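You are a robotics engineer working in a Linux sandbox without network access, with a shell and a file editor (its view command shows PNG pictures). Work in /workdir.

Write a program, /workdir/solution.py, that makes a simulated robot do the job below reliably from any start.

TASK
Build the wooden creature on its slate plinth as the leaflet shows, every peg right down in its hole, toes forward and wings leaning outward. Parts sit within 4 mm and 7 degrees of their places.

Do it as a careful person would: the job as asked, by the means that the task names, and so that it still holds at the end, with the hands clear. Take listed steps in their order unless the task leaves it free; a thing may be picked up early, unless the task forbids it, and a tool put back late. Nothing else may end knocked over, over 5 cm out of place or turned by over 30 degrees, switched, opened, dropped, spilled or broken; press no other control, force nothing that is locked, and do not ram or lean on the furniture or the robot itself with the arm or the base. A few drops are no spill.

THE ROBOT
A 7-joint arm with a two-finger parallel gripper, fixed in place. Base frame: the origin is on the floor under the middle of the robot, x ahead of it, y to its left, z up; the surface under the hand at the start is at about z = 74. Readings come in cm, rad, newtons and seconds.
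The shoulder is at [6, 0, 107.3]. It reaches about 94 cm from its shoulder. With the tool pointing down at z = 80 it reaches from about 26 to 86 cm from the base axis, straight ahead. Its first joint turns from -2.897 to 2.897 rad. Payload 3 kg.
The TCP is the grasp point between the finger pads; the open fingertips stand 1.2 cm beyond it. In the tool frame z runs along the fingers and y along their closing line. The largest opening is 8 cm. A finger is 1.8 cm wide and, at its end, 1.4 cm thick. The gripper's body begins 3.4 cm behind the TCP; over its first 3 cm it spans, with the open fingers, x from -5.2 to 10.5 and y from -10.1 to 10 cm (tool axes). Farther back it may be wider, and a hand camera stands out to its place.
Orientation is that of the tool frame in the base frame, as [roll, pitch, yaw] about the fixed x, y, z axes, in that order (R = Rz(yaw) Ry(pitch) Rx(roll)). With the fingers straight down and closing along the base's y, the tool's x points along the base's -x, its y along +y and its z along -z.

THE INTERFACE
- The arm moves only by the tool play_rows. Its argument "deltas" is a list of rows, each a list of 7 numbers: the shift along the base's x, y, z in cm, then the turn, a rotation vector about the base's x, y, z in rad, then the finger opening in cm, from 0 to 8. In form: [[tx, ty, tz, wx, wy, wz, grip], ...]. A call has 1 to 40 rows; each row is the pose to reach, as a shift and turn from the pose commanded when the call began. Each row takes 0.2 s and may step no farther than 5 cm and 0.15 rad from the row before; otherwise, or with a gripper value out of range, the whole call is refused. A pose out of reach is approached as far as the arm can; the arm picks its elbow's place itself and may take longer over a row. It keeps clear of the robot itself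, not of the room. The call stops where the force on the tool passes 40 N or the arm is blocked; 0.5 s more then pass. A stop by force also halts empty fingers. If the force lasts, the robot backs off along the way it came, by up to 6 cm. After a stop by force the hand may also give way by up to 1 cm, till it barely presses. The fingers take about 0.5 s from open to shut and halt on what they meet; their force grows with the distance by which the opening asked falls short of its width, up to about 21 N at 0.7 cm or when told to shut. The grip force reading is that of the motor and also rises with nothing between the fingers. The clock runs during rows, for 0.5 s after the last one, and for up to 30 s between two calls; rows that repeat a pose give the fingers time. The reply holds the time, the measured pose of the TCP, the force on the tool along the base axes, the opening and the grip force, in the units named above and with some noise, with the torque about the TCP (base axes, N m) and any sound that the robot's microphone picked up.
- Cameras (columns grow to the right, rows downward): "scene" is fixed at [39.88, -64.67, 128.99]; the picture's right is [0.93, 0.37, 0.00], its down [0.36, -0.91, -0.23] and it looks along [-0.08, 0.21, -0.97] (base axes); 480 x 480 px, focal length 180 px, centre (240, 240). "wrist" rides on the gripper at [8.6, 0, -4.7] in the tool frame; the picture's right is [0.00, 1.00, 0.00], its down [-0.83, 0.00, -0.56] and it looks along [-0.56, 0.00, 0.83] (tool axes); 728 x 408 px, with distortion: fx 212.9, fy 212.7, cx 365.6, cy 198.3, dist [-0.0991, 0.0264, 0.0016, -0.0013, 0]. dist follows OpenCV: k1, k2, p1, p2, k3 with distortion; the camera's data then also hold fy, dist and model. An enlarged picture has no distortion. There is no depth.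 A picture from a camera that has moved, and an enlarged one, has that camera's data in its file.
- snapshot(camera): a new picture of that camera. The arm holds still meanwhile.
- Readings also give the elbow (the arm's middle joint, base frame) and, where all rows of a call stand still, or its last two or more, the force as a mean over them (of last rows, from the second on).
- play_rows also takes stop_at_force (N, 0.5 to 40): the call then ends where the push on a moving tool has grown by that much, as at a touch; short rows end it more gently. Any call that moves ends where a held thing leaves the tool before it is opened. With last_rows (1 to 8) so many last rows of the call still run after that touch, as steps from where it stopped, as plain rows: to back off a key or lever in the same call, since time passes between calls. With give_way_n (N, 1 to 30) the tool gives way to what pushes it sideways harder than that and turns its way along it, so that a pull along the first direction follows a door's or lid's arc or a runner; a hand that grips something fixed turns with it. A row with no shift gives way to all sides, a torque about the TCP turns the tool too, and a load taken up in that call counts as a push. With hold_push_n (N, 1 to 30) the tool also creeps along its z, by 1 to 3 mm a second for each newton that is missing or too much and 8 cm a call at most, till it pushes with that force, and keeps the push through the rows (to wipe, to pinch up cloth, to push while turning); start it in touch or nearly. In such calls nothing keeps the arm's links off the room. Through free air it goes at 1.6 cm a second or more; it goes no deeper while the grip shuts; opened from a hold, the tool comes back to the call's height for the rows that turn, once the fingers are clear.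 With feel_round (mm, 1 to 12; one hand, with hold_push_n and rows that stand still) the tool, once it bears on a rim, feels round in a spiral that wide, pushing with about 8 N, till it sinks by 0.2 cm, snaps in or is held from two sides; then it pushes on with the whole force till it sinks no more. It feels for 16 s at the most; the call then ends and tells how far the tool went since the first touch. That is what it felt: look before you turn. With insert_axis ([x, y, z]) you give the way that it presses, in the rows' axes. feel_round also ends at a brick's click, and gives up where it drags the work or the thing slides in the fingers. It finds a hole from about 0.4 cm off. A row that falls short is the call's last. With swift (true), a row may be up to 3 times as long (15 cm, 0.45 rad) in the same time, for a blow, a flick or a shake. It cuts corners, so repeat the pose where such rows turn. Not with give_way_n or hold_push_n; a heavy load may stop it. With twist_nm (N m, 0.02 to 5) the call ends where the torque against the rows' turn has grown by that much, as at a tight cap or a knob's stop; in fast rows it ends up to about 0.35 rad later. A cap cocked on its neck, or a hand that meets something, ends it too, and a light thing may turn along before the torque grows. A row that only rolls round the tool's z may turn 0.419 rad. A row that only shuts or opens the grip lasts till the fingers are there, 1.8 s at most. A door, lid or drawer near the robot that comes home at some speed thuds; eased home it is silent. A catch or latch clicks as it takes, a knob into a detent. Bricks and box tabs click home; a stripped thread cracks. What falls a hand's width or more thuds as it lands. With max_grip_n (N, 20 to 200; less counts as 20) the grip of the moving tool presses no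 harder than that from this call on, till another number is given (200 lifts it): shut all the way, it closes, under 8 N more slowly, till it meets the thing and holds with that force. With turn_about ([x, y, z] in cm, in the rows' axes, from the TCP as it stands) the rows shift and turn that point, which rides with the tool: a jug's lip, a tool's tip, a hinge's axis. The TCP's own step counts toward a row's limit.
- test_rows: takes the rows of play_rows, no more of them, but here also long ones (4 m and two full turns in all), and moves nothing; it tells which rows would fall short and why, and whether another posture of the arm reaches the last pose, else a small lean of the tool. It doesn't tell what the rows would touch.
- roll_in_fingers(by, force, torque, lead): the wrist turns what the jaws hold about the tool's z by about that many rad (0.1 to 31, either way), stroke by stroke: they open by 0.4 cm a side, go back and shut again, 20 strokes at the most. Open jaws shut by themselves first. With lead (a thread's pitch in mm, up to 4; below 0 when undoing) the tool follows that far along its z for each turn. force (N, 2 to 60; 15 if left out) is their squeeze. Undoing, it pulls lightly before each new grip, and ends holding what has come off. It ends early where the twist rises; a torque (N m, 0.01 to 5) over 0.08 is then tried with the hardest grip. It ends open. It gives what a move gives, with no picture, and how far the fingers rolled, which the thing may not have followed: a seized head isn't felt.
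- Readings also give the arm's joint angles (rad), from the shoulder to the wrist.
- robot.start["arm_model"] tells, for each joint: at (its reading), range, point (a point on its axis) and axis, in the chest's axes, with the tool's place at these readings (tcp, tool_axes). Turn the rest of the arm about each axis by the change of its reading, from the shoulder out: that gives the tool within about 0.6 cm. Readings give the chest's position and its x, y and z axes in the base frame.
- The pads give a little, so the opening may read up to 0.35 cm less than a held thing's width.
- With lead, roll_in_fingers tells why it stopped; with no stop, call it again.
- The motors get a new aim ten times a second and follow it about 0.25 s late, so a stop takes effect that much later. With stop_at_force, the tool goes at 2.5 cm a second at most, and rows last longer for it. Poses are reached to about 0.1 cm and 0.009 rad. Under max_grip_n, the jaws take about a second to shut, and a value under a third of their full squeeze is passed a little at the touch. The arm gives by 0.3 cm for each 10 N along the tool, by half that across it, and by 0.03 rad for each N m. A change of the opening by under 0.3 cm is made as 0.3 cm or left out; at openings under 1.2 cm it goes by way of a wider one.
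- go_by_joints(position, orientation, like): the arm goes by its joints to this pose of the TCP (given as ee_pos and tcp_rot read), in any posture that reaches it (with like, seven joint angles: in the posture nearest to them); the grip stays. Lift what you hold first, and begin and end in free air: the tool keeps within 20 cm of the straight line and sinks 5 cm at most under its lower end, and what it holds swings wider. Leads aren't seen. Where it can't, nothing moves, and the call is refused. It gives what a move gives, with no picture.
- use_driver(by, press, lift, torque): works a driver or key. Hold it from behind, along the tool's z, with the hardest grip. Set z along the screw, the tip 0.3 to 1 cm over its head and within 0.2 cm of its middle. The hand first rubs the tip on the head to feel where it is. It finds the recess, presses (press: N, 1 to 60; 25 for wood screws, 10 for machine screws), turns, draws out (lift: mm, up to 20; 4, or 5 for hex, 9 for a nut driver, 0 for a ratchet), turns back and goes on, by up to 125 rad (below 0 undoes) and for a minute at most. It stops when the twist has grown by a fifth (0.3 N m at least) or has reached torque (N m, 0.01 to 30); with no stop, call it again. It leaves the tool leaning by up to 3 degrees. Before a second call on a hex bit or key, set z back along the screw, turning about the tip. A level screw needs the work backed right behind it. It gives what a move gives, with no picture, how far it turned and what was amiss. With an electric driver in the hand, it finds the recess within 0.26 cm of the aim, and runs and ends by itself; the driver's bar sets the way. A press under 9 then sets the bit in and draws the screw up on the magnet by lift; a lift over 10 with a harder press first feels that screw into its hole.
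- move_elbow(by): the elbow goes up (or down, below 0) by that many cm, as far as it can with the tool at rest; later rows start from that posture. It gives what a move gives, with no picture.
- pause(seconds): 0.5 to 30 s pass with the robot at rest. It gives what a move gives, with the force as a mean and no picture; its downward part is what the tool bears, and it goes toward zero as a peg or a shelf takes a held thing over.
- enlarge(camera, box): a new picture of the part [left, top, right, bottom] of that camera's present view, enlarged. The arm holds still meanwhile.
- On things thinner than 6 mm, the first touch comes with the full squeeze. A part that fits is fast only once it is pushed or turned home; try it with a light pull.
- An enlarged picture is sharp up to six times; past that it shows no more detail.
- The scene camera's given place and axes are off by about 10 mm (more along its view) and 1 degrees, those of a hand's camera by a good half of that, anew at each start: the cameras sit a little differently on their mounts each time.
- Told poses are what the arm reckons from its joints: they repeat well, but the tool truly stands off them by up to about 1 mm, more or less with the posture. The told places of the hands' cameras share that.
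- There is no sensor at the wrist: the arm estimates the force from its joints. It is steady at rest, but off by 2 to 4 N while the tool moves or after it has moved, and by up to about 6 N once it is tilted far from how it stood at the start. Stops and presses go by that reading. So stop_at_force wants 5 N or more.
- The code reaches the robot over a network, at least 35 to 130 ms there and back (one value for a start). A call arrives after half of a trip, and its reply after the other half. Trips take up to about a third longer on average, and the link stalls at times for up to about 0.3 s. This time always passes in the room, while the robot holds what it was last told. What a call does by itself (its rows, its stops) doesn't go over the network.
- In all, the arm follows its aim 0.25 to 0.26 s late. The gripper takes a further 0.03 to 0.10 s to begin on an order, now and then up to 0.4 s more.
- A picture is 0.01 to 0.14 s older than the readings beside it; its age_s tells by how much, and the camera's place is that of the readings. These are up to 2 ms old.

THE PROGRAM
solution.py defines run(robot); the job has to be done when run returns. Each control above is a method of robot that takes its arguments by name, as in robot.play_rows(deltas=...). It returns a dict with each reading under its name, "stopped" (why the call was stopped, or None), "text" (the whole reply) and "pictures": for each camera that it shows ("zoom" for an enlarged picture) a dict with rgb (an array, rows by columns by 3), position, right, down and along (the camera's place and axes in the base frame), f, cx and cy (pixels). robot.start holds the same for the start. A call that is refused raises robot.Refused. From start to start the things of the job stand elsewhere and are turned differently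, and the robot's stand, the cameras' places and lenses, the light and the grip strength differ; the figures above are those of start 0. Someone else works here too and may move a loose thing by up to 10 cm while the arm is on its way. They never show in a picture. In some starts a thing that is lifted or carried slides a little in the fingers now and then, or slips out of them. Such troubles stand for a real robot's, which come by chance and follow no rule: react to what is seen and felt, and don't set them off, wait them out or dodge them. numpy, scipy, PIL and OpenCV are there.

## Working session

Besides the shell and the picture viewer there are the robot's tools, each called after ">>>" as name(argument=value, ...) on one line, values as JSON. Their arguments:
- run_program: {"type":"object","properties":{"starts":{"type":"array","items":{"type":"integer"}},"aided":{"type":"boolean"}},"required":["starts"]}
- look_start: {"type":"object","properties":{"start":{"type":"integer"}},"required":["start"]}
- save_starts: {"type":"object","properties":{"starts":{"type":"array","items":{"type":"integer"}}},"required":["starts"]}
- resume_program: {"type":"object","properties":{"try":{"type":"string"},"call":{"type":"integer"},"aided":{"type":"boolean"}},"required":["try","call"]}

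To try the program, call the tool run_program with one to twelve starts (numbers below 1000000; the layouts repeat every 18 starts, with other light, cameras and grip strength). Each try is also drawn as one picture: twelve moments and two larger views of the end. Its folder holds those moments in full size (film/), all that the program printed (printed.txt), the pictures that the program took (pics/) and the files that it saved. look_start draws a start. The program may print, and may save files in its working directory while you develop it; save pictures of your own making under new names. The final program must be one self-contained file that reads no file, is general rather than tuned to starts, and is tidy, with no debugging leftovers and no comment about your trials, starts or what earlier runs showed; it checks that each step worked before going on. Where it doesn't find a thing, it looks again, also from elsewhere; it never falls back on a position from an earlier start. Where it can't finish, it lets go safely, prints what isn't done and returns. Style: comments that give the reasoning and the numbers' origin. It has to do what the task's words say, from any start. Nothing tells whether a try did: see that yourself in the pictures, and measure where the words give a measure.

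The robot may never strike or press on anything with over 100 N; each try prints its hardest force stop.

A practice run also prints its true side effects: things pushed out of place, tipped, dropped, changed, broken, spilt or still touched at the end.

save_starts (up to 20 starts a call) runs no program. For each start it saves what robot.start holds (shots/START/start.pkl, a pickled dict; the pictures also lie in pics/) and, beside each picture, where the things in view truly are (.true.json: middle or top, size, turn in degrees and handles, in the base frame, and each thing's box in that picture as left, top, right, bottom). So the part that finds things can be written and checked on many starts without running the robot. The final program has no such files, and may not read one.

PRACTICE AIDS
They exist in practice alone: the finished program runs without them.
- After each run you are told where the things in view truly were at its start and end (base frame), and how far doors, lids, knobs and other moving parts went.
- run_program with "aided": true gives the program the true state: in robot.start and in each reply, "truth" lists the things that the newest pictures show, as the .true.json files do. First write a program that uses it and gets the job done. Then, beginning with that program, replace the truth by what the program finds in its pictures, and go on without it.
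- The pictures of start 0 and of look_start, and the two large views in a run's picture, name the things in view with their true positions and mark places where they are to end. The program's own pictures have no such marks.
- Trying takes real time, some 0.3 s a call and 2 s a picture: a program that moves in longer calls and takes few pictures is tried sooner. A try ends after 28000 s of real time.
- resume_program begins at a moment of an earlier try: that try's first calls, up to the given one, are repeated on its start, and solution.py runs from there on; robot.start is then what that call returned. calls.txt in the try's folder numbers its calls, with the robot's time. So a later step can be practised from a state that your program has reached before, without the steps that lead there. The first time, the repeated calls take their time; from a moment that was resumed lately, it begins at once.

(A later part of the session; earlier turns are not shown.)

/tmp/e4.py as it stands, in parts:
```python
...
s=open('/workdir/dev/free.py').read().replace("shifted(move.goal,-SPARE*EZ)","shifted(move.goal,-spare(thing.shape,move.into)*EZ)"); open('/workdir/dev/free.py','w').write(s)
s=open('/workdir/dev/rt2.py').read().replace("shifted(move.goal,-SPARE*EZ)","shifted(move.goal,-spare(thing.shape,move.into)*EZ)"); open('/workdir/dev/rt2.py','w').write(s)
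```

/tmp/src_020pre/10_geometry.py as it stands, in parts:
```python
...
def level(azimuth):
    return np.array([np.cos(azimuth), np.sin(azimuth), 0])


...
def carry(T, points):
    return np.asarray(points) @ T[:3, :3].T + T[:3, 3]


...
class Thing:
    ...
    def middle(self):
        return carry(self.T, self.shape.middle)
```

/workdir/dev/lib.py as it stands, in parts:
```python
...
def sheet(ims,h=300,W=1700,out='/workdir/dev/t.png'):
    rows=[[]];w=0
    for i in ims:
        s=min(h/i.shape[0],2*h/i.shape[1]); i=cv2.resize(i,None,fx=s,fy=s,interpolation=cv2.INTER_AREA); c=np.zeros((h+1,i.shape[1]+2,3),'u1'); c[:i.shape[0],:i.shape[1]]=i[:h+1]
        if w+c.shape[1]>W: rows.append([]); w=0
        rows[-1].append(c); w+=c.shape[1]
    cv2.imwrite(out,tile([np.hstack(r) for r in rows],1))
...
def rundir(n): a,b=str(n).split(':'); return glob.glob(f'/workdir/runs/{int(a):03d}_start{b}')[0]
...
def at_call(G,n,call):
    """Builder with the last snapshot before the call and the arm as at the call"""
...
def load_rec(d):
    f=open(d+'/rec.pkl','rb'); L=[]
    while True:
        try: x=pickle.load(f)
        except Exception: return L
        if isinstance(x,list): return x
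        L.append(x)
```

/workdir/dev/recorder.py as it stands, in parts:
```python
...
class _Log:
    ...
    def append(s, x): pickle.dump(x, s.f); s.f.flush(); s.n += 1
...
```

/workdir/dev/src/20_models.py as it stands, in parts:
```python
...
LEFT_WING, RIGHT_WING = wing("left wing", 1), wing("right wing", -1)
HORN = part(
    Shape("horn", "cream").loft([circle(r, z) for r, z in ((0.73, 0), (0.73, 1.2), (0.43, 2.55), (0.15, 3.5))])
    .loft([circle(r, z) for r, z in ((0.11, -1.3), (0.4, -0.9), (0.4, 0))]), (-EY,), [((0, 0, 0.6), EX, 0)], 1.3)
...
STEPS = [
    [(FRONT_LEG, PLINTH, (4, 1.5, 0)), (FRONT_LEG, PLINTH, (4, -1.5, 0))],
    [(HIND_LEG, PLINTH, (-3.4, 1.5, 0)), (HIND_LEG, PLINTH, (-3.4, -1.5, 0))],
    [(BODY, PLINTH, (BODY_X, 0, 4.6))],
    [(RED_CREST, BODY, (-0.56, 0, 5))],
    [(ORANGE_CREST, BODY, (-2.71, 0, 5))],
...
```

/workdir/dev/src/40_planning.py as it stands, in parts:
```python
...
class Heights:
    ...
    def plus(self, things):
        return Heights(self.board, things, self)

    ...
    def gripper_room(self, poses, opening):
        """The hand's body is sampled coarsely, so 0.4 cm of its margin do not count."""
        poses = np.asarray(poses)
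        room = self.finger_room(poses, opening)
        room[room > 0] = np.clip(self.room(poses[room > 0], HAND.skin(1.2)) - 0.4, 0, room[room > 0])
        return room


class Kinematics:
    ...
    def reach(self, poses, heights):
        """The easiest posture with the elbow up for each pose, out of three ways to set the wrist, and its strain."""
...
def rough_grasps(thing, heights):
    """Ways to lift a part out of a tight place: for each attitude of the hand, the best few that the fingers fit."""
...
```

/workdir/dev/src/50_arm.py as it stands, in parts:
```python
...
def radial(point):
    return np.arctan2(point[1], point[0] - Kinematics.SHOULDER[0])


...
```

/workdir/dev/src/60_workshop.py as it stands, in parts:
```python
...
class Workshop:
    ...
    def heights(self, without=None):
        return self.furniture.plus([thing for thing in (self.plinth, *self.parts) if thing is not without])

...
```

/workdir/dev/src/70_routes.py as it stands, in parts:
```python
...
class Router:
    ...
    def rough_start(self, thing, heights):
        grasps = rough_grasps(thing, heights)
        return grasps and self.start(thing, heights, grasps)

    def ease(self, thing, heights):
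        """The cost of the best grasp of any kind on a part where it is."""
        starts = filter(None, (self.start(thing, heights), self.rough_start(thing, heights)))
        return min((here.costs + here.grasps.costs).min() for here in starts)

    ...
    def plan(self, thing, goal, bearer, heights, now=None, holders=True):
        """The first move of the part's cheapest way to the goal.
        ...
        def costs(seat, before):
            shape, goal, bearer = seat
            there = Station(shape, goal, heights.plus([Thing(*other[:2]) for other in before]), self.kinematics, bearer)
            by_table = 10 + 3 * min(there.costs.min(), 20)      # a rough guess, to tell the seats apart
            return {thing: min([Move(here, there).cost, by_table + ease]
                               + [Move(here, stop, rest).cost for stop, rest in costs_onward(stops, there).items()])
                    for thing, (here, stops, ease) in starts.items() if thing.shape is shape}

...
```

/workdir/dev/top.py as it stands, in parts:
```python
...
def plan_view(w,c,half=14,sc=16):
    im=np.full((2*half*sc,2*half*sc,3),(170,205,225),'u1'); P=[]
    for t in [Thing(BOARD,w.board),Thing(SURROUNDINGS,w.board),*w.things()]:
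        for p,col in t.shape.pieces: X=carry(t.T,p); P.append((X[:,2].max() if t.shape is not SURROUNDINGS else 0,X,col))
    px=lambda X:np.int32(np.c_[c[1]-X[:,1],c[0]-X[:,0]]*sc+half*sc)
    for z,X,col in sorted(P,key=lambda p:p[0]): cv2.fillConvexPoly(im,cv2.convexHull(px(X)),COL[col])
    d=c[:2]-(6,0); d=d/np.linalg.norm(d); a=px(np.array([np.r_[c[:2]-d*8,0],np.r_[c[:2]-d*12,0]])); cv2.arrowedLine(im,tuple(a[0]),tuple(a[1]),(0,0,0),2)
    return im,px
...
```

```bash
cd /workdir/dev; cat recorder.py; cat resume.py; cat src/20_models.py
```

```text
# DEV ONLY
import pickle, time, traceback, base64, zlib
_run = run
STATE = None
_SEATS = [s for st in STEPS for s in st]
def dump_state(b):
    w = b.shop; T = w.things()
    return dict(board=w.board, plinth=w.plinth.T, mount=w.camera.mount, grey=w.camera.grey, told=w.camera.told, grip=float(w.arm.grip),
                parts=[(p.shape.name, p.T, T.index(p.into) if p.into in T else None, _SEATS.index(p.seat) if p.seat else None, p in b.checked) for p in w.parts])
def load_state(robot, d):
    w = Workshop(robot); w.calibrated = True; w.set_board(d['board']); w.plinth.T = d['plinth']
    w.camera.mount, w.camera.grey, w.camera.told, w.arm.grip = d['mount'], d['grey'], d['told'], d['grip']; S = {s.name: s for s in KIT}
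    w.parts = [Thing(S[p[0]], p[1]) for p in d['parts']]; T = w.things(); b = Builder(w)
    for t, p in zip(w.parts, d['parts']):
        t.into, t.seat = None if p[2] is None else T[p[2]], None if p[3] is None else _SEATS[p[3]]
        if p[4]: b.checked.add(t)
    return b
class _Log:
    def __init__(s): s.n, s.f = 0, open('rec.pkl', 'wb')
    def __len__(s): return s.n
    def append(s, x): pickle.dump(x, s.f); s.f.flush(); s.n += 1
class _Rec:
    def __init__(s, r):
        s._r, s.start, s.Refused, s.states = r, r.start, r.Refused, {}
        if STATE:
            s.start = dict(STATE['start'], **STATE['last']); s.start['pictures'] = {k: dict(p, rgb=np.zeros((408, 728, 3), 'u1')) for k, p in STATE['start']['pictures'].items()}
        s.log = _Log(); [s.log.append(x) for x in [('start', {}, _Rec.pack(s.start))] + [('skip', {}, '')] * (STATE['call'] if STATE else 0)]
    def snapshot(s, b): s.states[len(s.log) - 1] = dump_state(b); pickle.dump(s.states, open('states.pkl', 'wb'))
    @staticmethod
    def pack(rep):
        rep = dict(rep); rep['pictures'] = {k: dict(p, rgb=cv2.imencode('.png', p['rgb'], [16, 1])[1]) for k, p in (rep.get('pictures') or {}).items()}; return rep
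    def __getattr__(s, n):
        def f(**kw):
            try: rep = getattr(s._r, n)(**kw)
            except s.Refused as e: s.log.append((n, kw, str(e))); log('    REFUSED', n, str(e)[:150]); raise
            s.log.append((n, kw, s.pack(rep)))
            for line in rep['text'].split('\n'):
                if 'leant' in line or 'sound' in line or 'heard' in line: log('    !!', line[:150])
            return rep
        return f
def run(robot):
    r = _Rec(robot); globals()['REC'] = r; t0 = time.time(); c0 = time.process_time()
    try:
        if STATE:
            b = load_state(r, STATE['state']); globals().get('resumed', Builder.build)(b); print('left', [s[0].name for st in b.open_seats() for s in st])
        else: _run(r)
    except Exception: traceback.print_exc(file=sys.stdout, limit=-4); traceback.print_exc(file=LOG)
    finally:
        import resource; print('wall', round(time.time() - t0), 'cpu', round(time.process_time() - c0), 'MB', resource.getrusage(0).ru_maxrss // 1024)
_take = Hand.take
GRASPS = []
def _logged_take(self, views):
    try: return _take(self, views)
    finally: pickle.dump(GRASPS, open('grasps.pkl', 'wb'))
Hand.take = _logged_take
# resume.py RUN:START CALL [extra.py]: builds a solution.py that goes on from the last snapshot at or before CALL
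from lib import *
import base64,zlib,os
d=rundir(sys.argv[1]); L=load_rec(d); S=pickle.load(open(d+'/states.pkl','rb')); call=max(k for k in S if k<=int(sys.argv[2]))
last=next(r for n,kw,r in L[call::-1] if not isinstance(r,str) and r.get('ee_pos') is not None and n!='test_rows')
start=dict(L[0][2]); start['pictures']={k:dict(p,rgb=None) for k,p in start['pictures'].items()}
st=dict(call=call,state=S[call],start=start,last={k:last[k] for k in ('ee_pos','tcp_rot','joint angles','wrist_force','opening','stopped')})
open('/tmp/extra.py','w').write(f"\nSTATE = pickle.loads(zlib.decompress(base64.b64decode({base64.b64encode(zlib.compress(pickle.dumps(st)))!r})))\n"+(open(sys.argv[3]).read() if len(sys.argv)>3 else ''))
os.system('/workdir/dev/build.sh /tmp/extra.py'); print('resume at call',call,'of',d)
# ---------------------------------------------------------------------------- the kit, as measured in close-ups

TABLE, MAT, PLINTH_HEIGHT = 74.0, 74.6, 2.6
PLAY = 0.08                     # a hole is so much wider than its peg
LEAN = 0.286                    # a wing leans outward by 16 degrees from its peg


def part(shape, rests, pinches, peg_length=0.0, pale=None):
    """Adds how a part may lie (ways down, the steady ones first) and where it may be pinched.

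    A pinch is a point, the closing line through it and a cost: 0 for broad parallel faces.
    """
    shape.done(pale=pale)
    shape.peg_length, shape.pinches = peg_length, pinches
    shape.steady = {"body": 5, "head": 4}.get(shape.name, 2)
    settled = [shape.resting(down) for down in rests]
    shape.rests = [s if s @ down > 0.7 else down for s, down in zip(settled, rests)]
    return shape


def raised(degrees):
    """The x axis, raised toward z."""
    return turn(-np.radians(degrees) * EY) @ EX


def wing(name, side):
    shape = Shape(name, "purple").plate(
        [(-1.26, 0), (1.28, 0), (1.4, 1.89), (0.91, 4.36), (-0.09, 6.5), (-2.3, 7.7), (-5.32, 7.88), (-4.29, 6.4),
         (-4.67, 5.04), (-3.28, 4.7), (-3.18, 3.23), (-1.89, 2.8), (-1.29, 1.28)], 0.6, lean=side * LEAN)
    normal = unit(EY - side * LEAN * EZ)
    return part(shape.peg(1.8, 0.6, 0, -1.8), (EY, -EY),
                [((x, side * LEAN * z, z), line, cost) for x, z, line, cost in (
                    (-0.2, 4.2, normal, 0), (-1.0, 5.6, normal, 0), (0, 0.9, EX, 0.4), (-1.1, 3.9, raised(7), 0.4))], 1.8)


def crest(name, colour, outline, peg):
    height = outline[4][1]
    return part(Shape(name, colour).plate(outline, 0.68).peg(peg, 0.68, 0, -1.8), (EY, -EY),
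                [((-0.1, 0, 0.42 * height), EY, 0), ((-0.05, 0, 0.25 * height), raised(6), 1)], 1.8)


def ruff_ring(z):
    """Twelve lobes, each traced by four corners."""
    return circle(1, z, n=48) * np.c_[np.tile([[2.61], [2.52], [2.3], [2.52]], (12, 2)), np.ones(48)]


def body():
    shape = Shape("body", "teal").loft([section(*s, bevel=(0.5, 0.69)) for s in (
        (-6.89, 2.35, 1.74, 3.24), (-6.53, 2.56, 0.92, 4.15), (-5.68, 2.78, 0.21, 5), (-4.08, 2.8, 0, 5),
        (5.76, 2.8, 0, 5), (6.38, 2.6, 0.43, 4.42), (6.89, 2.5, 1.37, 3.73))])
    for length, width, x, y in ((1.4, 1.2, 4.35, 0), (1.8, 0.6, 1.45, 1.6), (1.8, 0.6, 1.45, -1.6),
                                (1.4, 0.7, -0.56, 0), (0.9, 0.7, -2.71, 0), (1.2, 1.0, -4.65, 0)):
        shape.hole(rectangle(length + PLAY, width + PLAY, 5, x, y))
    # It is too long to be rolled over in the fingers, so from its side or back it goes by way of standing on its chest.
    return part(shape, (-EZ, EZ, EY, -EY, EX), [((0.1, 0, 3.3), EY, 0), ((-3.5, 0, 3.3), EY, 0.5)],
                1.1, lambda x, z: (x > 6) & (z < 4) | (z < 1.2) & (x > -4))


def head():
    shape = Shape("head", "teal").loft([section(x - HEAD_HOLE, *s) for x, *s in (
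        (-3.39, 1.19, 0.7, 2.63), (-2.79, 1.9, 0, 3.4), (-0.12, 1.9, 0, 3.4), (2.91, 1.19, 0.21, 2.01),
        (3.39, 0.89, 0.6, 1.51))], rounding=0.08)
    for y in (-1.05, 1.05):
        shape.hole(circle(0.44, 3.4, HORN_X, y))
    return part(shape, (-EZ, EZ, EY, -EY, -EX),
                [((-1.1 - HEAD_HOLE, 0, 1.9), EY, 0), ((-1.1 - HEAD_HOLE, 0, 1.7), EZ, 0.3),
                 ((-HEAD_HOLE, 0, 1.1), EX, 1)], 1.2, lambda x, z: (x + HEAD_HOLE > -0.3) & (z < 0.9))


HEAD_HOLE = -1.45               # the hole under the head, from the head's middle
HORN_X = -1.81 - HEAD_HOLE
BODY_X = -0.1                   # the body's middle over the plinth's

FRONT_LEG = part(
    Shape("front leg", "teal").plate([(-1, 0), (1.6, 0), (1.4, 0.7), (0.6, 1), (0.5, 2), (0.92, 3.4), (1, 4.6),
                                      (-1.38, 4.6), (-1.4, 3.8), (-1, 2.4), (-1.1, 1)], 1.4)
    .peg(1, 1, 0, -1.2).peg(1, 1, 4.6, 5.7, -0.2), (EY, -EY, -EZ, EZ, EX, -EX),
    [((-0.2, 0, 4.1), raised(-2), 0.1), ((-0.2, 0, 3.9), EY, 0), ((-0.2, 0, 5.1), EX, 0.5), ((-0.2, 0, 5.1), EY, 0.5)],
    1.2, lambda x, z: (x > 0.3) & (z < 0.65))
HIND_LEG = part(
    Shape("hind leg", "teal").plate([(-1.2, 0), (2.15, 0), (1.9, 0.73), (0.4, 0.93), (0.3, 1.7), (1.4, 2.73),
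                                     (1.8, 3.8), (1.6, 4.6), (-2, 4.6), (-2.3, 3.65), (-2.1, 2.6), (-1.33, 1.62),
                                     (-1.4, 0.8)], 1.4)
    .peg(1.6, 1, 0, -1.2).peg(1.6, 1, 4.6, 5.7, -0.2), (EY, -EY, -EZ, EZ, EX, -EX),
    [((-0.25, 0, 3.65), raised(13), 0.4), ((-0.27, 0, 3.7), raised(-18), 0.4), ((-0.2, 0, 3.8), EY, 0),
     ((-0.2, 0, 5.1), EX, 0.3), ((-0.2, 0, 5.1), EY, 0.2)], 1.2, lambda x, z: (x > 0.7) & (z < 0.65))
NECK = part(
    Shape("neck", "teal").loft([rectangle(2.6, 2.43, 0), rectangle(2.64, 2.5, 1.55, 0.85),
                                rectangle(2.25, 2.15, 3.2, 1.58)], rounding=0.15)
    .peg(1.4, 1.2, 0, -1.8).peg(1, 1, 3.2, 5.2, 1.6), (EY, -EY, -EZ, EZ, EX, -EX),
    [((1.6, 0, 4.1), EX, 0), ((1.6, 0, 4.1), EY, 0.2), ((0.8, 0, 1.3), EY, 0.4), ((0.85, 0, 1.5), raised(-29), 0.6)],
    1.8, lambda x, z: x - 0.43 * z > 0.6)
# The neck's cream front takes up a third of it, too much to be passed over when its colours are drawn.
NECK.patches = NECK.pieces[1:] + [(np.vstack([rectangle(1.95, 2.43, 0, -0.32), rectangle(1.9, 2.5, 1.55, 0.45),
                                              rectangle(1.6, 2.15, 3.2, 1.25)]), "teal"),
                                  (np.vstack([rectangle(0.65, 2.43, 0, 0.98), rectangle(0.75, 2.5, 1.55, 1.8),
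                                              rectangle(0.65, 2.15, 3.2, 2.38)]), "pale")]
TAIL = part(
    Shape("tail", "teal").plate([(-1.3, 0), (0.83, 0), (0.23, 1.21), (-1.66, 1.56), (-2.83, 2.19), (-3.32, 3.3),
                                 (-4.6, 3.0), (-4.06, 1.51), (-2.74, 0.36)], 1.2)
    .plate([(-4.6, 3.2), (-3.35, 3.25), (-2.1, 4.96), (-3.06, 5.15), (-2.65, 6.99), (-3.79, 6.35), (-4.51, 8.05),
            (-4.99, 6.33), (-6.13, 7.05), (-5.57, 5.19), (-6.63, 5.32), (-5.64, 3.58)], 1.2, "orange")
    .peg(1.2, 1, 0, -1.8), (EY, -EY),
    [((-0.5, 0, 0.8), EY, 0), ((-1.8, 0, 1.0), EY, 0.2), ((-3.5, 0, 2.3), EY, 0.3), ((-4.1, 0, 3.2), EX, 1),
     ((-4.2, 0, 4.6), EY, 7)], 1.8)     # the last resort: jaws that shut on the plume's spikes may jolt the whole board
RED_CREST = crest("red crest", "red", [(-0.98, 0), (0.98, 0), (0.8, 1.33), (0.04, 2.48), (-0.86, 3.18), (-1.17, 1.38)], 1.4)
ORANGE_CREST = crest("orange crest", "orange",
                     [(-0.73, 0), (0.73, 0), (0.66, 0.92), (0.06, 1.73), (-0.61, 2.2), (-0.81, 1.06)], 0.9)
LEFT_WING, RIGHT_WING = wing("left wing", 1), wing("right wing", -1)
HORN = part(
    Shape("horn", "cream").loft([circle(r, z) for r, z in ((0.73, 0), (0.73, 1.2), (0.43, 2.55), (0.15, 3.5))])
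    .loft([circle(r, z) for r, z in ((0.11, -1.3), (0.4, -0.9), (0.4, 0))]), (-EY,), [((0, 0, 0.6), EX, 0)], 1.3)
RUFF = part(Shape("ruff", "yellow").loft([ruff_ring(0), ruff_ring(0.8)]).hole(rectangle(1.06, 1.06, 0.8)), (-EZ,),
            [((0, 0, 0.4), EY, 0), ((0, 0, 0.4), EX, 0)], 2.0)
BODY, HEAD, WINGS = body(), head(), (LEFT_WING, RIGHT_WING)

PLINTH = Shape("plinth", "any").box((-8.5, 8.5), (-4.8, 4.8), (-PLINTH_HEIGHT, 0))
for hole_length, hole_x, hole_y in ((1, 4, 1.5), (1, 4, -1.5), (1.6, -3.4, 1.5), (1.6, -3.4, -1.5)):
    PLINTH.hole(rectangle(hole_length + PLAY, 1 + PLAY, 0, hole_x, hole_y))
PLINTH.done()

# The leaflet's steps. A seat is a part, what bears it, and its place on that.
STEPS = [
    [(FRONT_LEG, PLINTH, (4, 1.5, 0)), (FRONT_LEG, PLINTH, (4, -1.5, 0))],
    [(HIND_LEG, PLINTH, (-3.4, 1.5, 0)), (HIND_LEG, PLINTH, (-3.4, -1.5, 0))],
    [(BODY, PLINTH, (BODY_X, 0, 4.6))],
    [(RED_CREST, BODY, (-0.56, 0, 5))],
    [(ORANGE_CREST, BODY, (-2.71, 0, 5))],
    [(TAIL, BODY, (-4.65, 0, 5))],
    [(NECK, BODY, (4.35, 0, 5))],
    [(LEFT_WING, BODY, (1.45, 1.6, 5)), (RIGHT_WING, BODY, (1.45, -1.6, 5))],
    [(RUFF, NECK, (1.6, 0, 3.2))],
    [(HEAD, NECK, (1.6, 0, 4.0))],
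    [(HORN, HEAD, (HORN_X, 1.05, 3.4)), (HORN, HEAD, (HORN_X, -1.05, 3.4))],
]
KIT = [seat[0] for step in STEPS for seat in step]
UNDER = {BODY: (FRONT_LEG, HIND_LEG), HEAD: (RUFF,)}        # what else a part rests on


def holder(length, width, height, round_hole=False):
    """A block on the board whose top, like a seat, is at its origin."""
    shape = Shape("holder", "holder").box((-length / 2, length / 2), (-width / 2, width / 2), (-height, 0))
    shape.hole(circle(0.44, 0) if round_hole else rectangle(length - 1.5, width - 1.1, 0))
    return shape.done()


def board_fittings(board):
    """The holders of the parts board. Its frame is on the mat, under the middle of the plinth's place."""
    return [Thing(holder(*size), board @ pose((x, y, size[2])), None, takes) for takes, size, places in (
        ((FRONT_LEG,), (2.57, 2.18, 1.2), ((14.5, -6.5), (22, -6.5))),
        ((HIND_LEG,), (3.17, 2.18, 1.2), ((-15, -6.5), (-23.5, -6.5))),
        ((LEFT_WING, RIGHT_WING), (3.38, 1.77, 1.8), ((-27, -16.5), (29.5, -16.5))),
        ((HORN,), (1.97, 1.97, 1.3, True), ((32.5, 2.5), (30.5, -6.5))),
        ((NECK,), (2.98, 2.38, 1.8), ((16, -16.5),)),
        ((TAIL,), (2.77, 2.18, 1.8), ((-13, -16.5),)),
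        ((RED_CREST,), (2.97, 1.88, 1.8), ((-32, -6.5),)),
        ((ORANGE_CREST,), (2.47, 1.88, 1.8), ((-32.5, 2.5),)),
        ((RUFF,), (2.6, 2.6, 0.9), ((25.5, 2.5),))) for x, y in places]


BOARD_X, BOARD_Y = (-38, 38), (-22.5, 7.5)
BOARD = (Shape("board", "grey").box(BOARD_X, BOARD_Y, (TABLE - MAT, 0))
         .box((-37.9, -36.7), (-13.5, -1.5), (0, 1.8), "holder").box((36.7, 37.9), (-13.5, -1.5), (0, 1.8), "holder")
         .done(1.0))
# The leaflet leans against the wall behind the board. Beyond the board's ends stand other things.
SURROUNDINGS = (Shape("surroundings", "any")
                .loft([rectangle(44, 40, -0.6, 4.7, -45), rectangle(44, 21, 26.5, 4.7, -54.5)])
                .box((-90, 90), (-70, -46), (-0.6, 90)).box((-90, -44.5), (-14, 12), (-0.6, 4.5))
                .box((-90, -37), (-46, -27.5), (-0.6, 3)).box((48, 90), (-46, -20), (-0.6, 12)).done(10.0))

# The gripper in the tool frame; a finger's y starts at its pad's face.
PAD_X, PAD_Z, EYE = 0.9, (-0.5, 1.2), (8.6, 0, -4.7)
FINGER = (Shape("finger", "any").box((-PAD_X, PAD_X), (0, 1.4), PAD_Z)
          .loft([rectangle(2.1, 0.9, -2.1, 0, 1.95), rectangle(1.8, 0.6, -0.5, 0, 1.1)])
          .box((-1.05, 1.05), (1.2, 2.4), (-3.4, -2.1)).done(1.0))
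HAND = (Shape("hand", "any").box((-2, 2), (-10.1, 10.1), (-10.8, -3.4)).box((-5.2, -2), (-1.5, 1.5), (-8.1, -4.3))
        .box((7.1, 10.5), (-1.3, 1.3), (-8.1, -4.8)).box((2, 7.7), (-1.3, 1.3), (-10, -6))
        .box((-7.3, 7.3), (-7.3, 7.3), (-16, -11)).done(5.0))
PALM = Shape("palm", "any").box((-2, 2), (-10.1, 10.1), (-10.8, -3.4)).done(5.0)


def finger_poses(opening):
    return pose((0, opening / 2, 0)), pose((0, -opening / 2, 0), turn(np.pi * EZ))
```

```bash
cd /workdir/dev; cat > v1.py <<'E'
from top import *
b=at_call(G,'32:19',1128); w=b.shop
t=[t for t in w.parts if t.shape is RIGHT_WING][0]
im,px=plan_view(w,t.middle,22,14)
L=load_rec(rundir('32:19')); ims=[im]
for k in range(1093,1130):
    if k<len(L) and L[k][0]=='enlarge':
        p=list(L[k][2]['pictures'].values())[0]; i=cv2.imdecode(p['rgb'],1)[...,::-1].copy(); cv2.putText(i,str(k),(5,25),0,.8,(0,255,255),2); ims.append(i)
sheet(ims,h=300)
for t in w.parts: print(t.shape.name,t.middle.round(1),bool(t.seat))
print(w.board)
E
OMP_NUM_THREADS=1 python v1.py
```

```text
neck [58.4 16.9 88.5] True
body [58.5 11.9 84.3] True
head [55.5 50.9 76.1] False
hind leg [57.   8.6 79.4] True
front leg [57.  16.2 79.5] True
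tail [58.5  4.3 89.9] True
red crest [58.5 11.2 87.5] True
orange crest [58.5  9.1 87. ] True
horn [45.2 26.7 74.6] False
front leg [60.  16.1 79.5] True
hind leg [60.   8.6 79.4] True
horn [79.3 48.7 75.4] False
ruff [56.  37.6 75.9] False
left wing [55.6 11.3 89.8] True
right wing [71.7 51.  75. ] False
[[-0.002 -1.     0.    58.451]
 [ 1.    -0.002  0.    12.048]
 [ 0.     0.     1.    74.602]
 [ 0.     0.     0.     1.   ]]
```

View /workdir/dev/t.png

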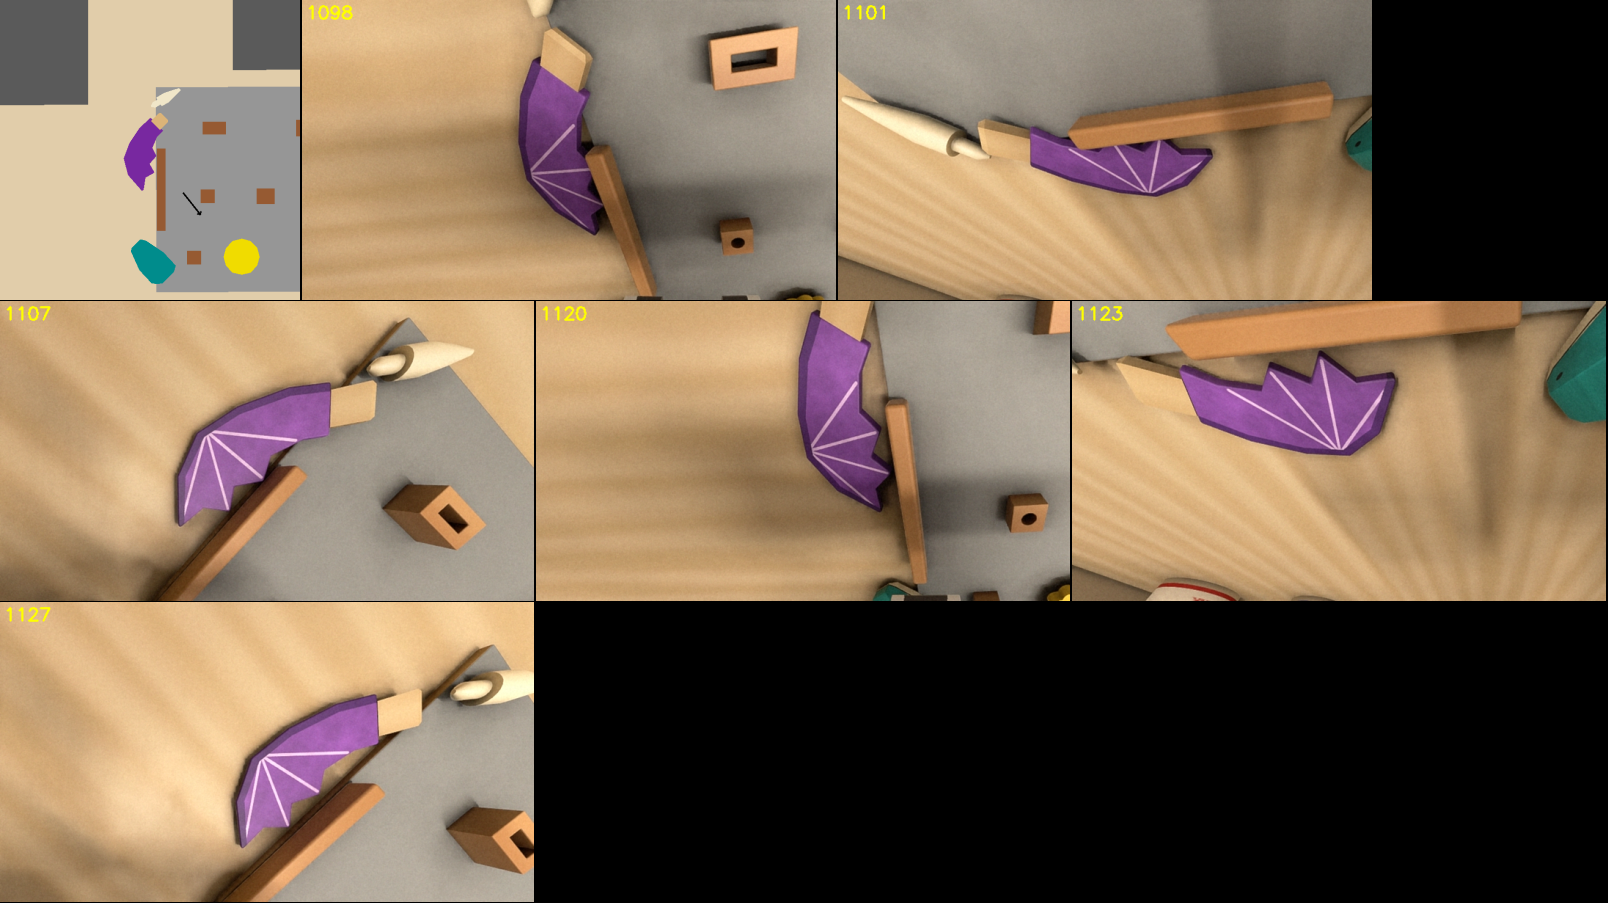

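```bash
cd /workdir/dev; cat rg.py; cat > v2.py <<'E'
from top import *
import time
b=at_call(G,'32:19',1128); w=b.shop; R=b.router
t=[t for t in w.parts if t.shape is RIGHT_WING][0]
print(t.T, carry(t.T,t.shape.corners)[:,2].round(2))
seat=[s for st in STEPS for s in st if s[0] is RIGHT_WING][0]
shape,goal,bearer=b.goal(seat); H=w.heights(without=t)
t0=time.time(); m=R.plan(t,goal,bearer,H); print(m.dev,m.risk,time.time()-t0)
g=rough_grasps(t,H); print(len(g.poses))
st=R.rough_start(t,H); c=st.costs+st.grasps.costs; print(np.isfinite(c).sum(), np.sort(c)[:10])
for k in np.argsort(c)[:5]: print(st.tools[k][:3,3],st.tools[k][:3,2],st.tools[k][:3,1],st.costs[k],st.grasps.costs[k],st.grasps.widths[k])
E
OMP_NUM_THREADS=1 python v2.py
```

```text
# rg.py "K:name"...: best rough grasp of each such part when its turn comes
from lib import *
import time
G=src(); globals().update(G)
for a in sys.argv[1:]:
    k,name=a.split(':'); w=mockshop(G,int(k)); B=Builder(w); R=B.router; parts=list(w.parts)
    for t in parts:
        if not t.shape.name.endswith(name): continue
        w.parts=[p for p in parts if KIT.index(p.shape)>=KIT.index(t.shape)]
        t0=time.time(); H=w.heights(without=t); here=R.rough_start(t,H); t1=time.time()-t0
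        f=R.start(t,H); fc=f.costs+f.grasps.costs
        if here is None: print(k,t.shape.name,'none'); continue
        c=here.costs+here.grasps.costs; j=c.argmin(); T=here.tools[j]
        print(k,t.shape.name,'r%.0f'%np.linalg.norm(t.middle[:2]-(6,0)),'firm %.1f'%fc.min(),'| n',len(c),np.isfinite(c).sum(),'best %.1f g%.1f w%.1f tilt %.0f roll %.2f'%(c[j],here.grasps.costs[j],here.grasps.widths[j],np.degrees(np.arccos(-T[2,2].clip(-1,1))),T[2,1]),here.grasps.poses[j][:3,3].round(1),'%.1fs'%t1,flush=True)
[[ 0.708  0.236 -0.665 75.364]
 [ 0.704 -0.3    0.644 50.09 ]
 [-0.047 -0.924 -0.379 74.996]
 [ 0.     0.     0.     1.   ]] [74.19 74.36 74.34 74.75 74.92 74.89 74.34 74.5  74.49 74.89 75.05 75.04 74.63 74.78 74.66 74.44 75.19 75.33 75.21 74.99 74.44 74.18 74.49 74.63 74.99 74.73 75.04 75.19 74.19 74.34 74.49 74.18 73.98
 73.95 74.75 74.89 75.04 74.73 74.54 74.5  73.95 74.07 74.19 74.5  74.62 74.75 75.75 75.53 75.6  75.82 75.82 75.26 75.35 75.9  75.23 74.68 74.76 75.32]
inf p0 w0.6 g1.4 t96/16 cinf/0.3 body inf 7.51918625831604
376
0 [inf inf inf inf inf inf inf inf inf inf]
[75.991 49.105 76.764] [-0.257  0.68  -0.687] [-0.854 -0.493 -0.169] inf 3.1914291652035267 2.0375376
[75.991 49.105 76.764] [-0.257  0.68  -0.687] [0.854 0.493 0.169] inf 3.1914291652035267 2.0375376
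[76.112 49.031 76.747] [-0.343  0.641 -0.687] [-0.782 -0.6   -0.169] inf 2.582377931941299 1.955859
[76.112 49.031 76.747] [-0.343  0.641 -0.687] [0.782 0.6   0.169] inf 2.582377931941299 1.955859
[76.067 49.087 76.676] [-0.343  0.641 -0.687] [-0.782 -0.6   -0.169] inf 2.1781441518683593 1.982666
```

```bash
cd /workdir/dev; cat > v2.py <<'E'
from top import *
import time
b=at_call(G,'32:19',1128); w=b.shop; R=b.router
t=[t for t in w.parts if t.shape is RIGHT_WING][0]
H=w.heights(without=t)
def rep(t,H):
    g=rough_grasps(t,H)
    if not g: print('none'); return
    T=t.T@g.poses; out=T[:,:3,2]@level(radial(t.middle))
    room=H.gripper_room(T,g.widths+.6); q,s=w.arm.kinematics.reach(T,H)
    print(len(T),'room',(room>0).sum(),'reach',np.isfinite(s).sum(),'both',(np.isfinite(s)&(room>0)).sum())
    for k in np.argsort(-out)[:24:2]: print(T[k,:3,3],T[k,:3,2],T[k,:3,1],'out %.2f'%out[k],'room',room[k],room[k+1],'strain %.1f %.1f'%(s[k],s[k+1]),'c %.1f w %.1f'%(g.costs[k],g.widths[k]))
rep(t,H)
print('no horn'); H2=w.furniture.plus([x for x in (w.plinth,*w.parts) if x is not t and x.shape is not HORN]); rep(t,H2)
print(R.ease(t,H2))
E
OMP_NUM_THREADS=1 python v2.py
```

```text
376 room 168 reach 0 both 0
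[76.616 48.899 76.579] [ 0.419 -0.005 -0.908] [0.377 0.911 0.169] out 0.33 room 0.1 0.0 strain inf inf c 3.1 w 2.0
[76.71  48.876 76.542] [ 0.247  0.077 -0.966] [-0.377 -0.911 -0.169] out 0.24 room 0.25 0.25 strain inf inf c 3.2 w 2.0
[76.557 49.265 76.534] [ 0.376 -0.101 -0.921] [ 0.259  0.966 -0.   ] out 0.24 room 0.09999999999999998 0.0 strain inf inf c 3.5 w 2.1
[76.42  48.977 76.466] [ 0.255  0.044 -0.966] [-0.493 -0.854 -0.169] out 0.23 room 0.1 0.1 strain inf inf c 2.8 w 2.0
[75.991 49.105 76.764] [-0.257  0.68  -0.687] [-0.854 -0.493 -0.169] out 0.21 room 0.0 0.0 strain inf inf c 3.2 w 2.0
[76.271 49.015 76.474] [ 0.259  0.011 -0.966] [-0.6   -0.782 -0.169] out 0.21 room 0.1 0.1 strain inf inf c 2.4 w 1.9
[76.302 48.904 76.618] [ 0.386 -0.165 -0.908] [0.697 0.697 0.169] out 0.20 room 0.1 0.0 strain inf inf c 2.4 w 1.9
[76.349 49.305 76.516] [ 0.36  -0.149 -0.921] [ 0.383  0.924 -0.   ] out 0.19 room 0.09999999999999998 0.0 strain inf inf c 3.3 w 2.1
[76.031 49.18  76.508] [ 0.258 -0.023 -0.966] [0.697 0.697 0.169] out 0.19 room 0.25 0.1 strain inf inf c 2.8 w 1.9
[76.328 48.899 76.531] [ 0.12   0.12  -0.986] [0.697 0.697 0.169] out 0.17 room 0.1 0.25 strain inf inf c 2.6 w 1.9
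[76.455 48.883 76.434] [ 0.103  0.134 -0.986] [-0.6   -0.782 -0.169] out 0.16 room 0.1 0.1 strain inf inf c 2.4 w 1.9
[76.478 48.961 76.438] [ 0.085  0.147 -0.986] [-0.493 -0.854 -0.169] out 0.16 room 0.1 0.1 strain inf inf c 3.0 w 2.0
no horn
870 room 415 reach 0 both 0
[76.616 48.899 76.579] [ 0.419 -0.005 -0.908] [0.377 0.911 0.169] out 0.33 room 0.25 0.0 strain inf inf c 3.1 w 2.0
[76.71  48.876 76.542] [ 0.247  0.077 -0.966] [0.377 0.911 0.169] out 0.24 room 0.25 0.25 strain inf inf c 3.2 w 2.0
[76.595 49.255 76.442] [ 0.376 -0.101 -0.921] [ 0.259  0.966 -0.   ] out 0.24 room 0.09999999999999998 0.0 strain inf inf c 3.1 w 2.1
[76.579 48.861 76.503] [ 0.255  0.044 -0.966] [0.493 0.854 0.169] out 0.23 room 0.25 0.25 strain inf inf c 2.8 w 2.0
[76.764 48.749 76.443] [ 0.255  0.044 -0.966] [0.493 0.854 0.169] out 0.23 room 0.1 0.0 strain inf inf c 2.6 w 1.9
[76.738 48.744 76.539] [ 0.255  0.044 -0.966] [0.493 0.854 0.169] out 0.23 room 0.25 0.1 strain inf inf c 3.0 w 1.9
[76.081 48.996 76.623] [-0.257  0.68  -0.687] [0.854 0.493 0.169] out 0.21 room 0.0 0.25 strain inf inf c 2.3 w 2.0
[76.744 48.633 76.493] [ 0.259  0.011 -0.966] [-0.6   -0.782 -0.169] out 0.21 room 0.25 0.25 strain inf inf c 2.6 w 1.9
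[76.42  48.887 76.513] [ 0.259  0.011 -0.966] [-0.6   -0.782 -0.169] out 0.21 room 0.25 0.25 strain inf inf c 2.4 w 1.9
[76.302 48.904 76.618] [ 0.386 -0.165 -0.908] [-0.697 -0.697 -0.169] out 0.20 room 0.25 0.25 strain inf inf c 2.4 w 1.9
[76.611 49.151 76.317] [ 0.36  -0.149 -0.921] [-0.383 -0.924  0.   ] out 0.19 room 0.09999999999999998 0.09999999999999998 strain inf inf c 2.4 w 2.0
[76.239 48.972 76.511] [-0.275  0.663 -0.697] [ 0.924  0.383 -0.   ] out 0.19 room 0.0 0.0 strain inf inf c 2.2 w 2.1
inf
```

```bash
cd /workdir/dev; cat ed.py; sed -n 1,110p src/10_geometry.py
```

```text
def sub(f,a,b,n=1):
    import glob
    f=glob.glob(f'/workdir/dev/src/{f}*')[0]
    s=open(f).read(); assert s.count(a)>=1,(f,a); assert n!=1 or s.count(a)==1,('many',f,a); open(f,'w').write(s.replace(a,b))
def cut(f,a,b,new):
    """replaces from the start of a up to the start of b"""
    import glob
    f=glob.glob(f'/workdir/dev/src/{f}*')[0]
    s=open(f).read(); assert s.count(a)==1,(f,a,s.count(a)); i=s.index(a); j=s.index(b,i+1) if b else len(s); open(f,'w').write(s[:i]+new+s[j:])
"""Builds the wooden creature on its slate plinth, in the order of the leaflet.

Every part has a measured model. The wrist camera is calibrated on the plinth, the parts are
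found by colour and their models are fitted to the pictures' edges. For each part a grasp is
chosen that is clear of everything both where it lies and where it goes; if there is none, the
part is first stood in its holder on the parts board or laid down anew. Its place in the fingers
is measured before it is set in, and its seat is checked afterwards.

Units: cm, rad, N. Poses are 4 x 4 matrices. A part's own frame has x toward the creature's nose,
y to its left and z up, and its origin is where the part bears on the one below it.
"""
import functools
import itertools
import sys

import cv2
import numpy as np
from scipy.ndimage import grey_dilation
from scipy.optimize import least_squares
from scipy.spatial import ConvexHull
from scipy.spatial.transform import Rotation

EX, EY, EZ = np.eye(3)


class Trouble(Exception):
    """A step did not work; the caller may try it another way."""


# ---------------------------------------------------------------------------- geometry

def unit(v):
    v = np.asarray(v, float)
    return v / np.maximum(np.linalg.norm(v, axis=-1, keepdims=True), 1e-12)


def turn(vector):
    return cv2.Rodrigues(np.asarray(vector, float))[0]


def turn_vector(R):
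    return Rotation.from_matrix(R).as_rotvec()


def turn_onto(a, b):
    """The shortest turn that takes direction a onto direction b."""
    axis = np.cross(a, b)
    if np.linalg.norm(axis) < 1e-9:
        axis = np.cross(a, np.eye(3)[np.argmin(np.abs(a))])
    return turn(unit(axis) * np.arccos(np.clip(np.dot(unit(a), unit(b)), -1, 1)))


def level(azimuth):
    return np.array([np.cos(azimuth), np.sin(azimuth), 0])


def pose(p=(0, 0, 0), R=np.eye(3)):
    T = np.eye(4)
    T[:3, :3], T[:3, 3] = R, p
    return T


def inverse(T):
    return pose(-T[:3, :3].T @ T[:3, 3], T[:3, :3].T)


def carry(T, points):
    return np.asarray(points) @ T[:3, :3].T + T[:3, 3]


def shifted(T, by):
    return pose(T[:3, 3] + by, T[:3, :3])


def turned_about(T, R, centre):
    return pose(centre + R @ (T[:3, 3] - centre), R @ T[:3, :3])


def heading(T):
    return np.arctan2(T[1, 0], T[0, 0])


def between(A, B, t):
    R = turn(t * turn_vector(B[:3, :3] @ A[:3, :3].T)) @ A[:3, :3]
    return pose(A[:3, 3] + t * (B[:3, 3] - A[:3, 3]), R)


def apart(A, B):
    """Distance and angle between two poses."""
    cosine = ((A[:3, :3] * B[:3, :3]).sum() - 1) / 2
    return np.linalg.norm(A[:3, 3] - B[:3, 3]), np.arccos(np.clip(cosine, -1, 1))


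def convex_pieces(outline):
    """Cuts a counter-clockwise polygon into convex ones; gives lists of its corner numbers."""
    def left(a, b, c):
        (ux, uy), (vx, vy) = outline[b] - outline[a], outline[c] - outline[a]
        return ux * vy - uy * vx

    def split(ring):
        n = len(ring)
        hollow = [k for k in range(n) if left(ring[k - 1], ring[k], ring[(k + 1) % n]) < -1e-9]
        if not hollow:
            return [ring]
        ring = ring[hollow[0]:] + ring[:hollow[0]]
        a = ring[0]
        for k in sorted(range(2, n - 1), key=lambda k: np.linalg.norm(outline[ring[k]] - outline[a])):
            b = ring[k]
            inward = left(a, ring[1], b) > 0 or left(ring[-1], a, b) > 0
            crossed = any(left(a, b, c) * left(a, b, d) < 0 and left(c, d, a) * left(c, d, b) < 0
```

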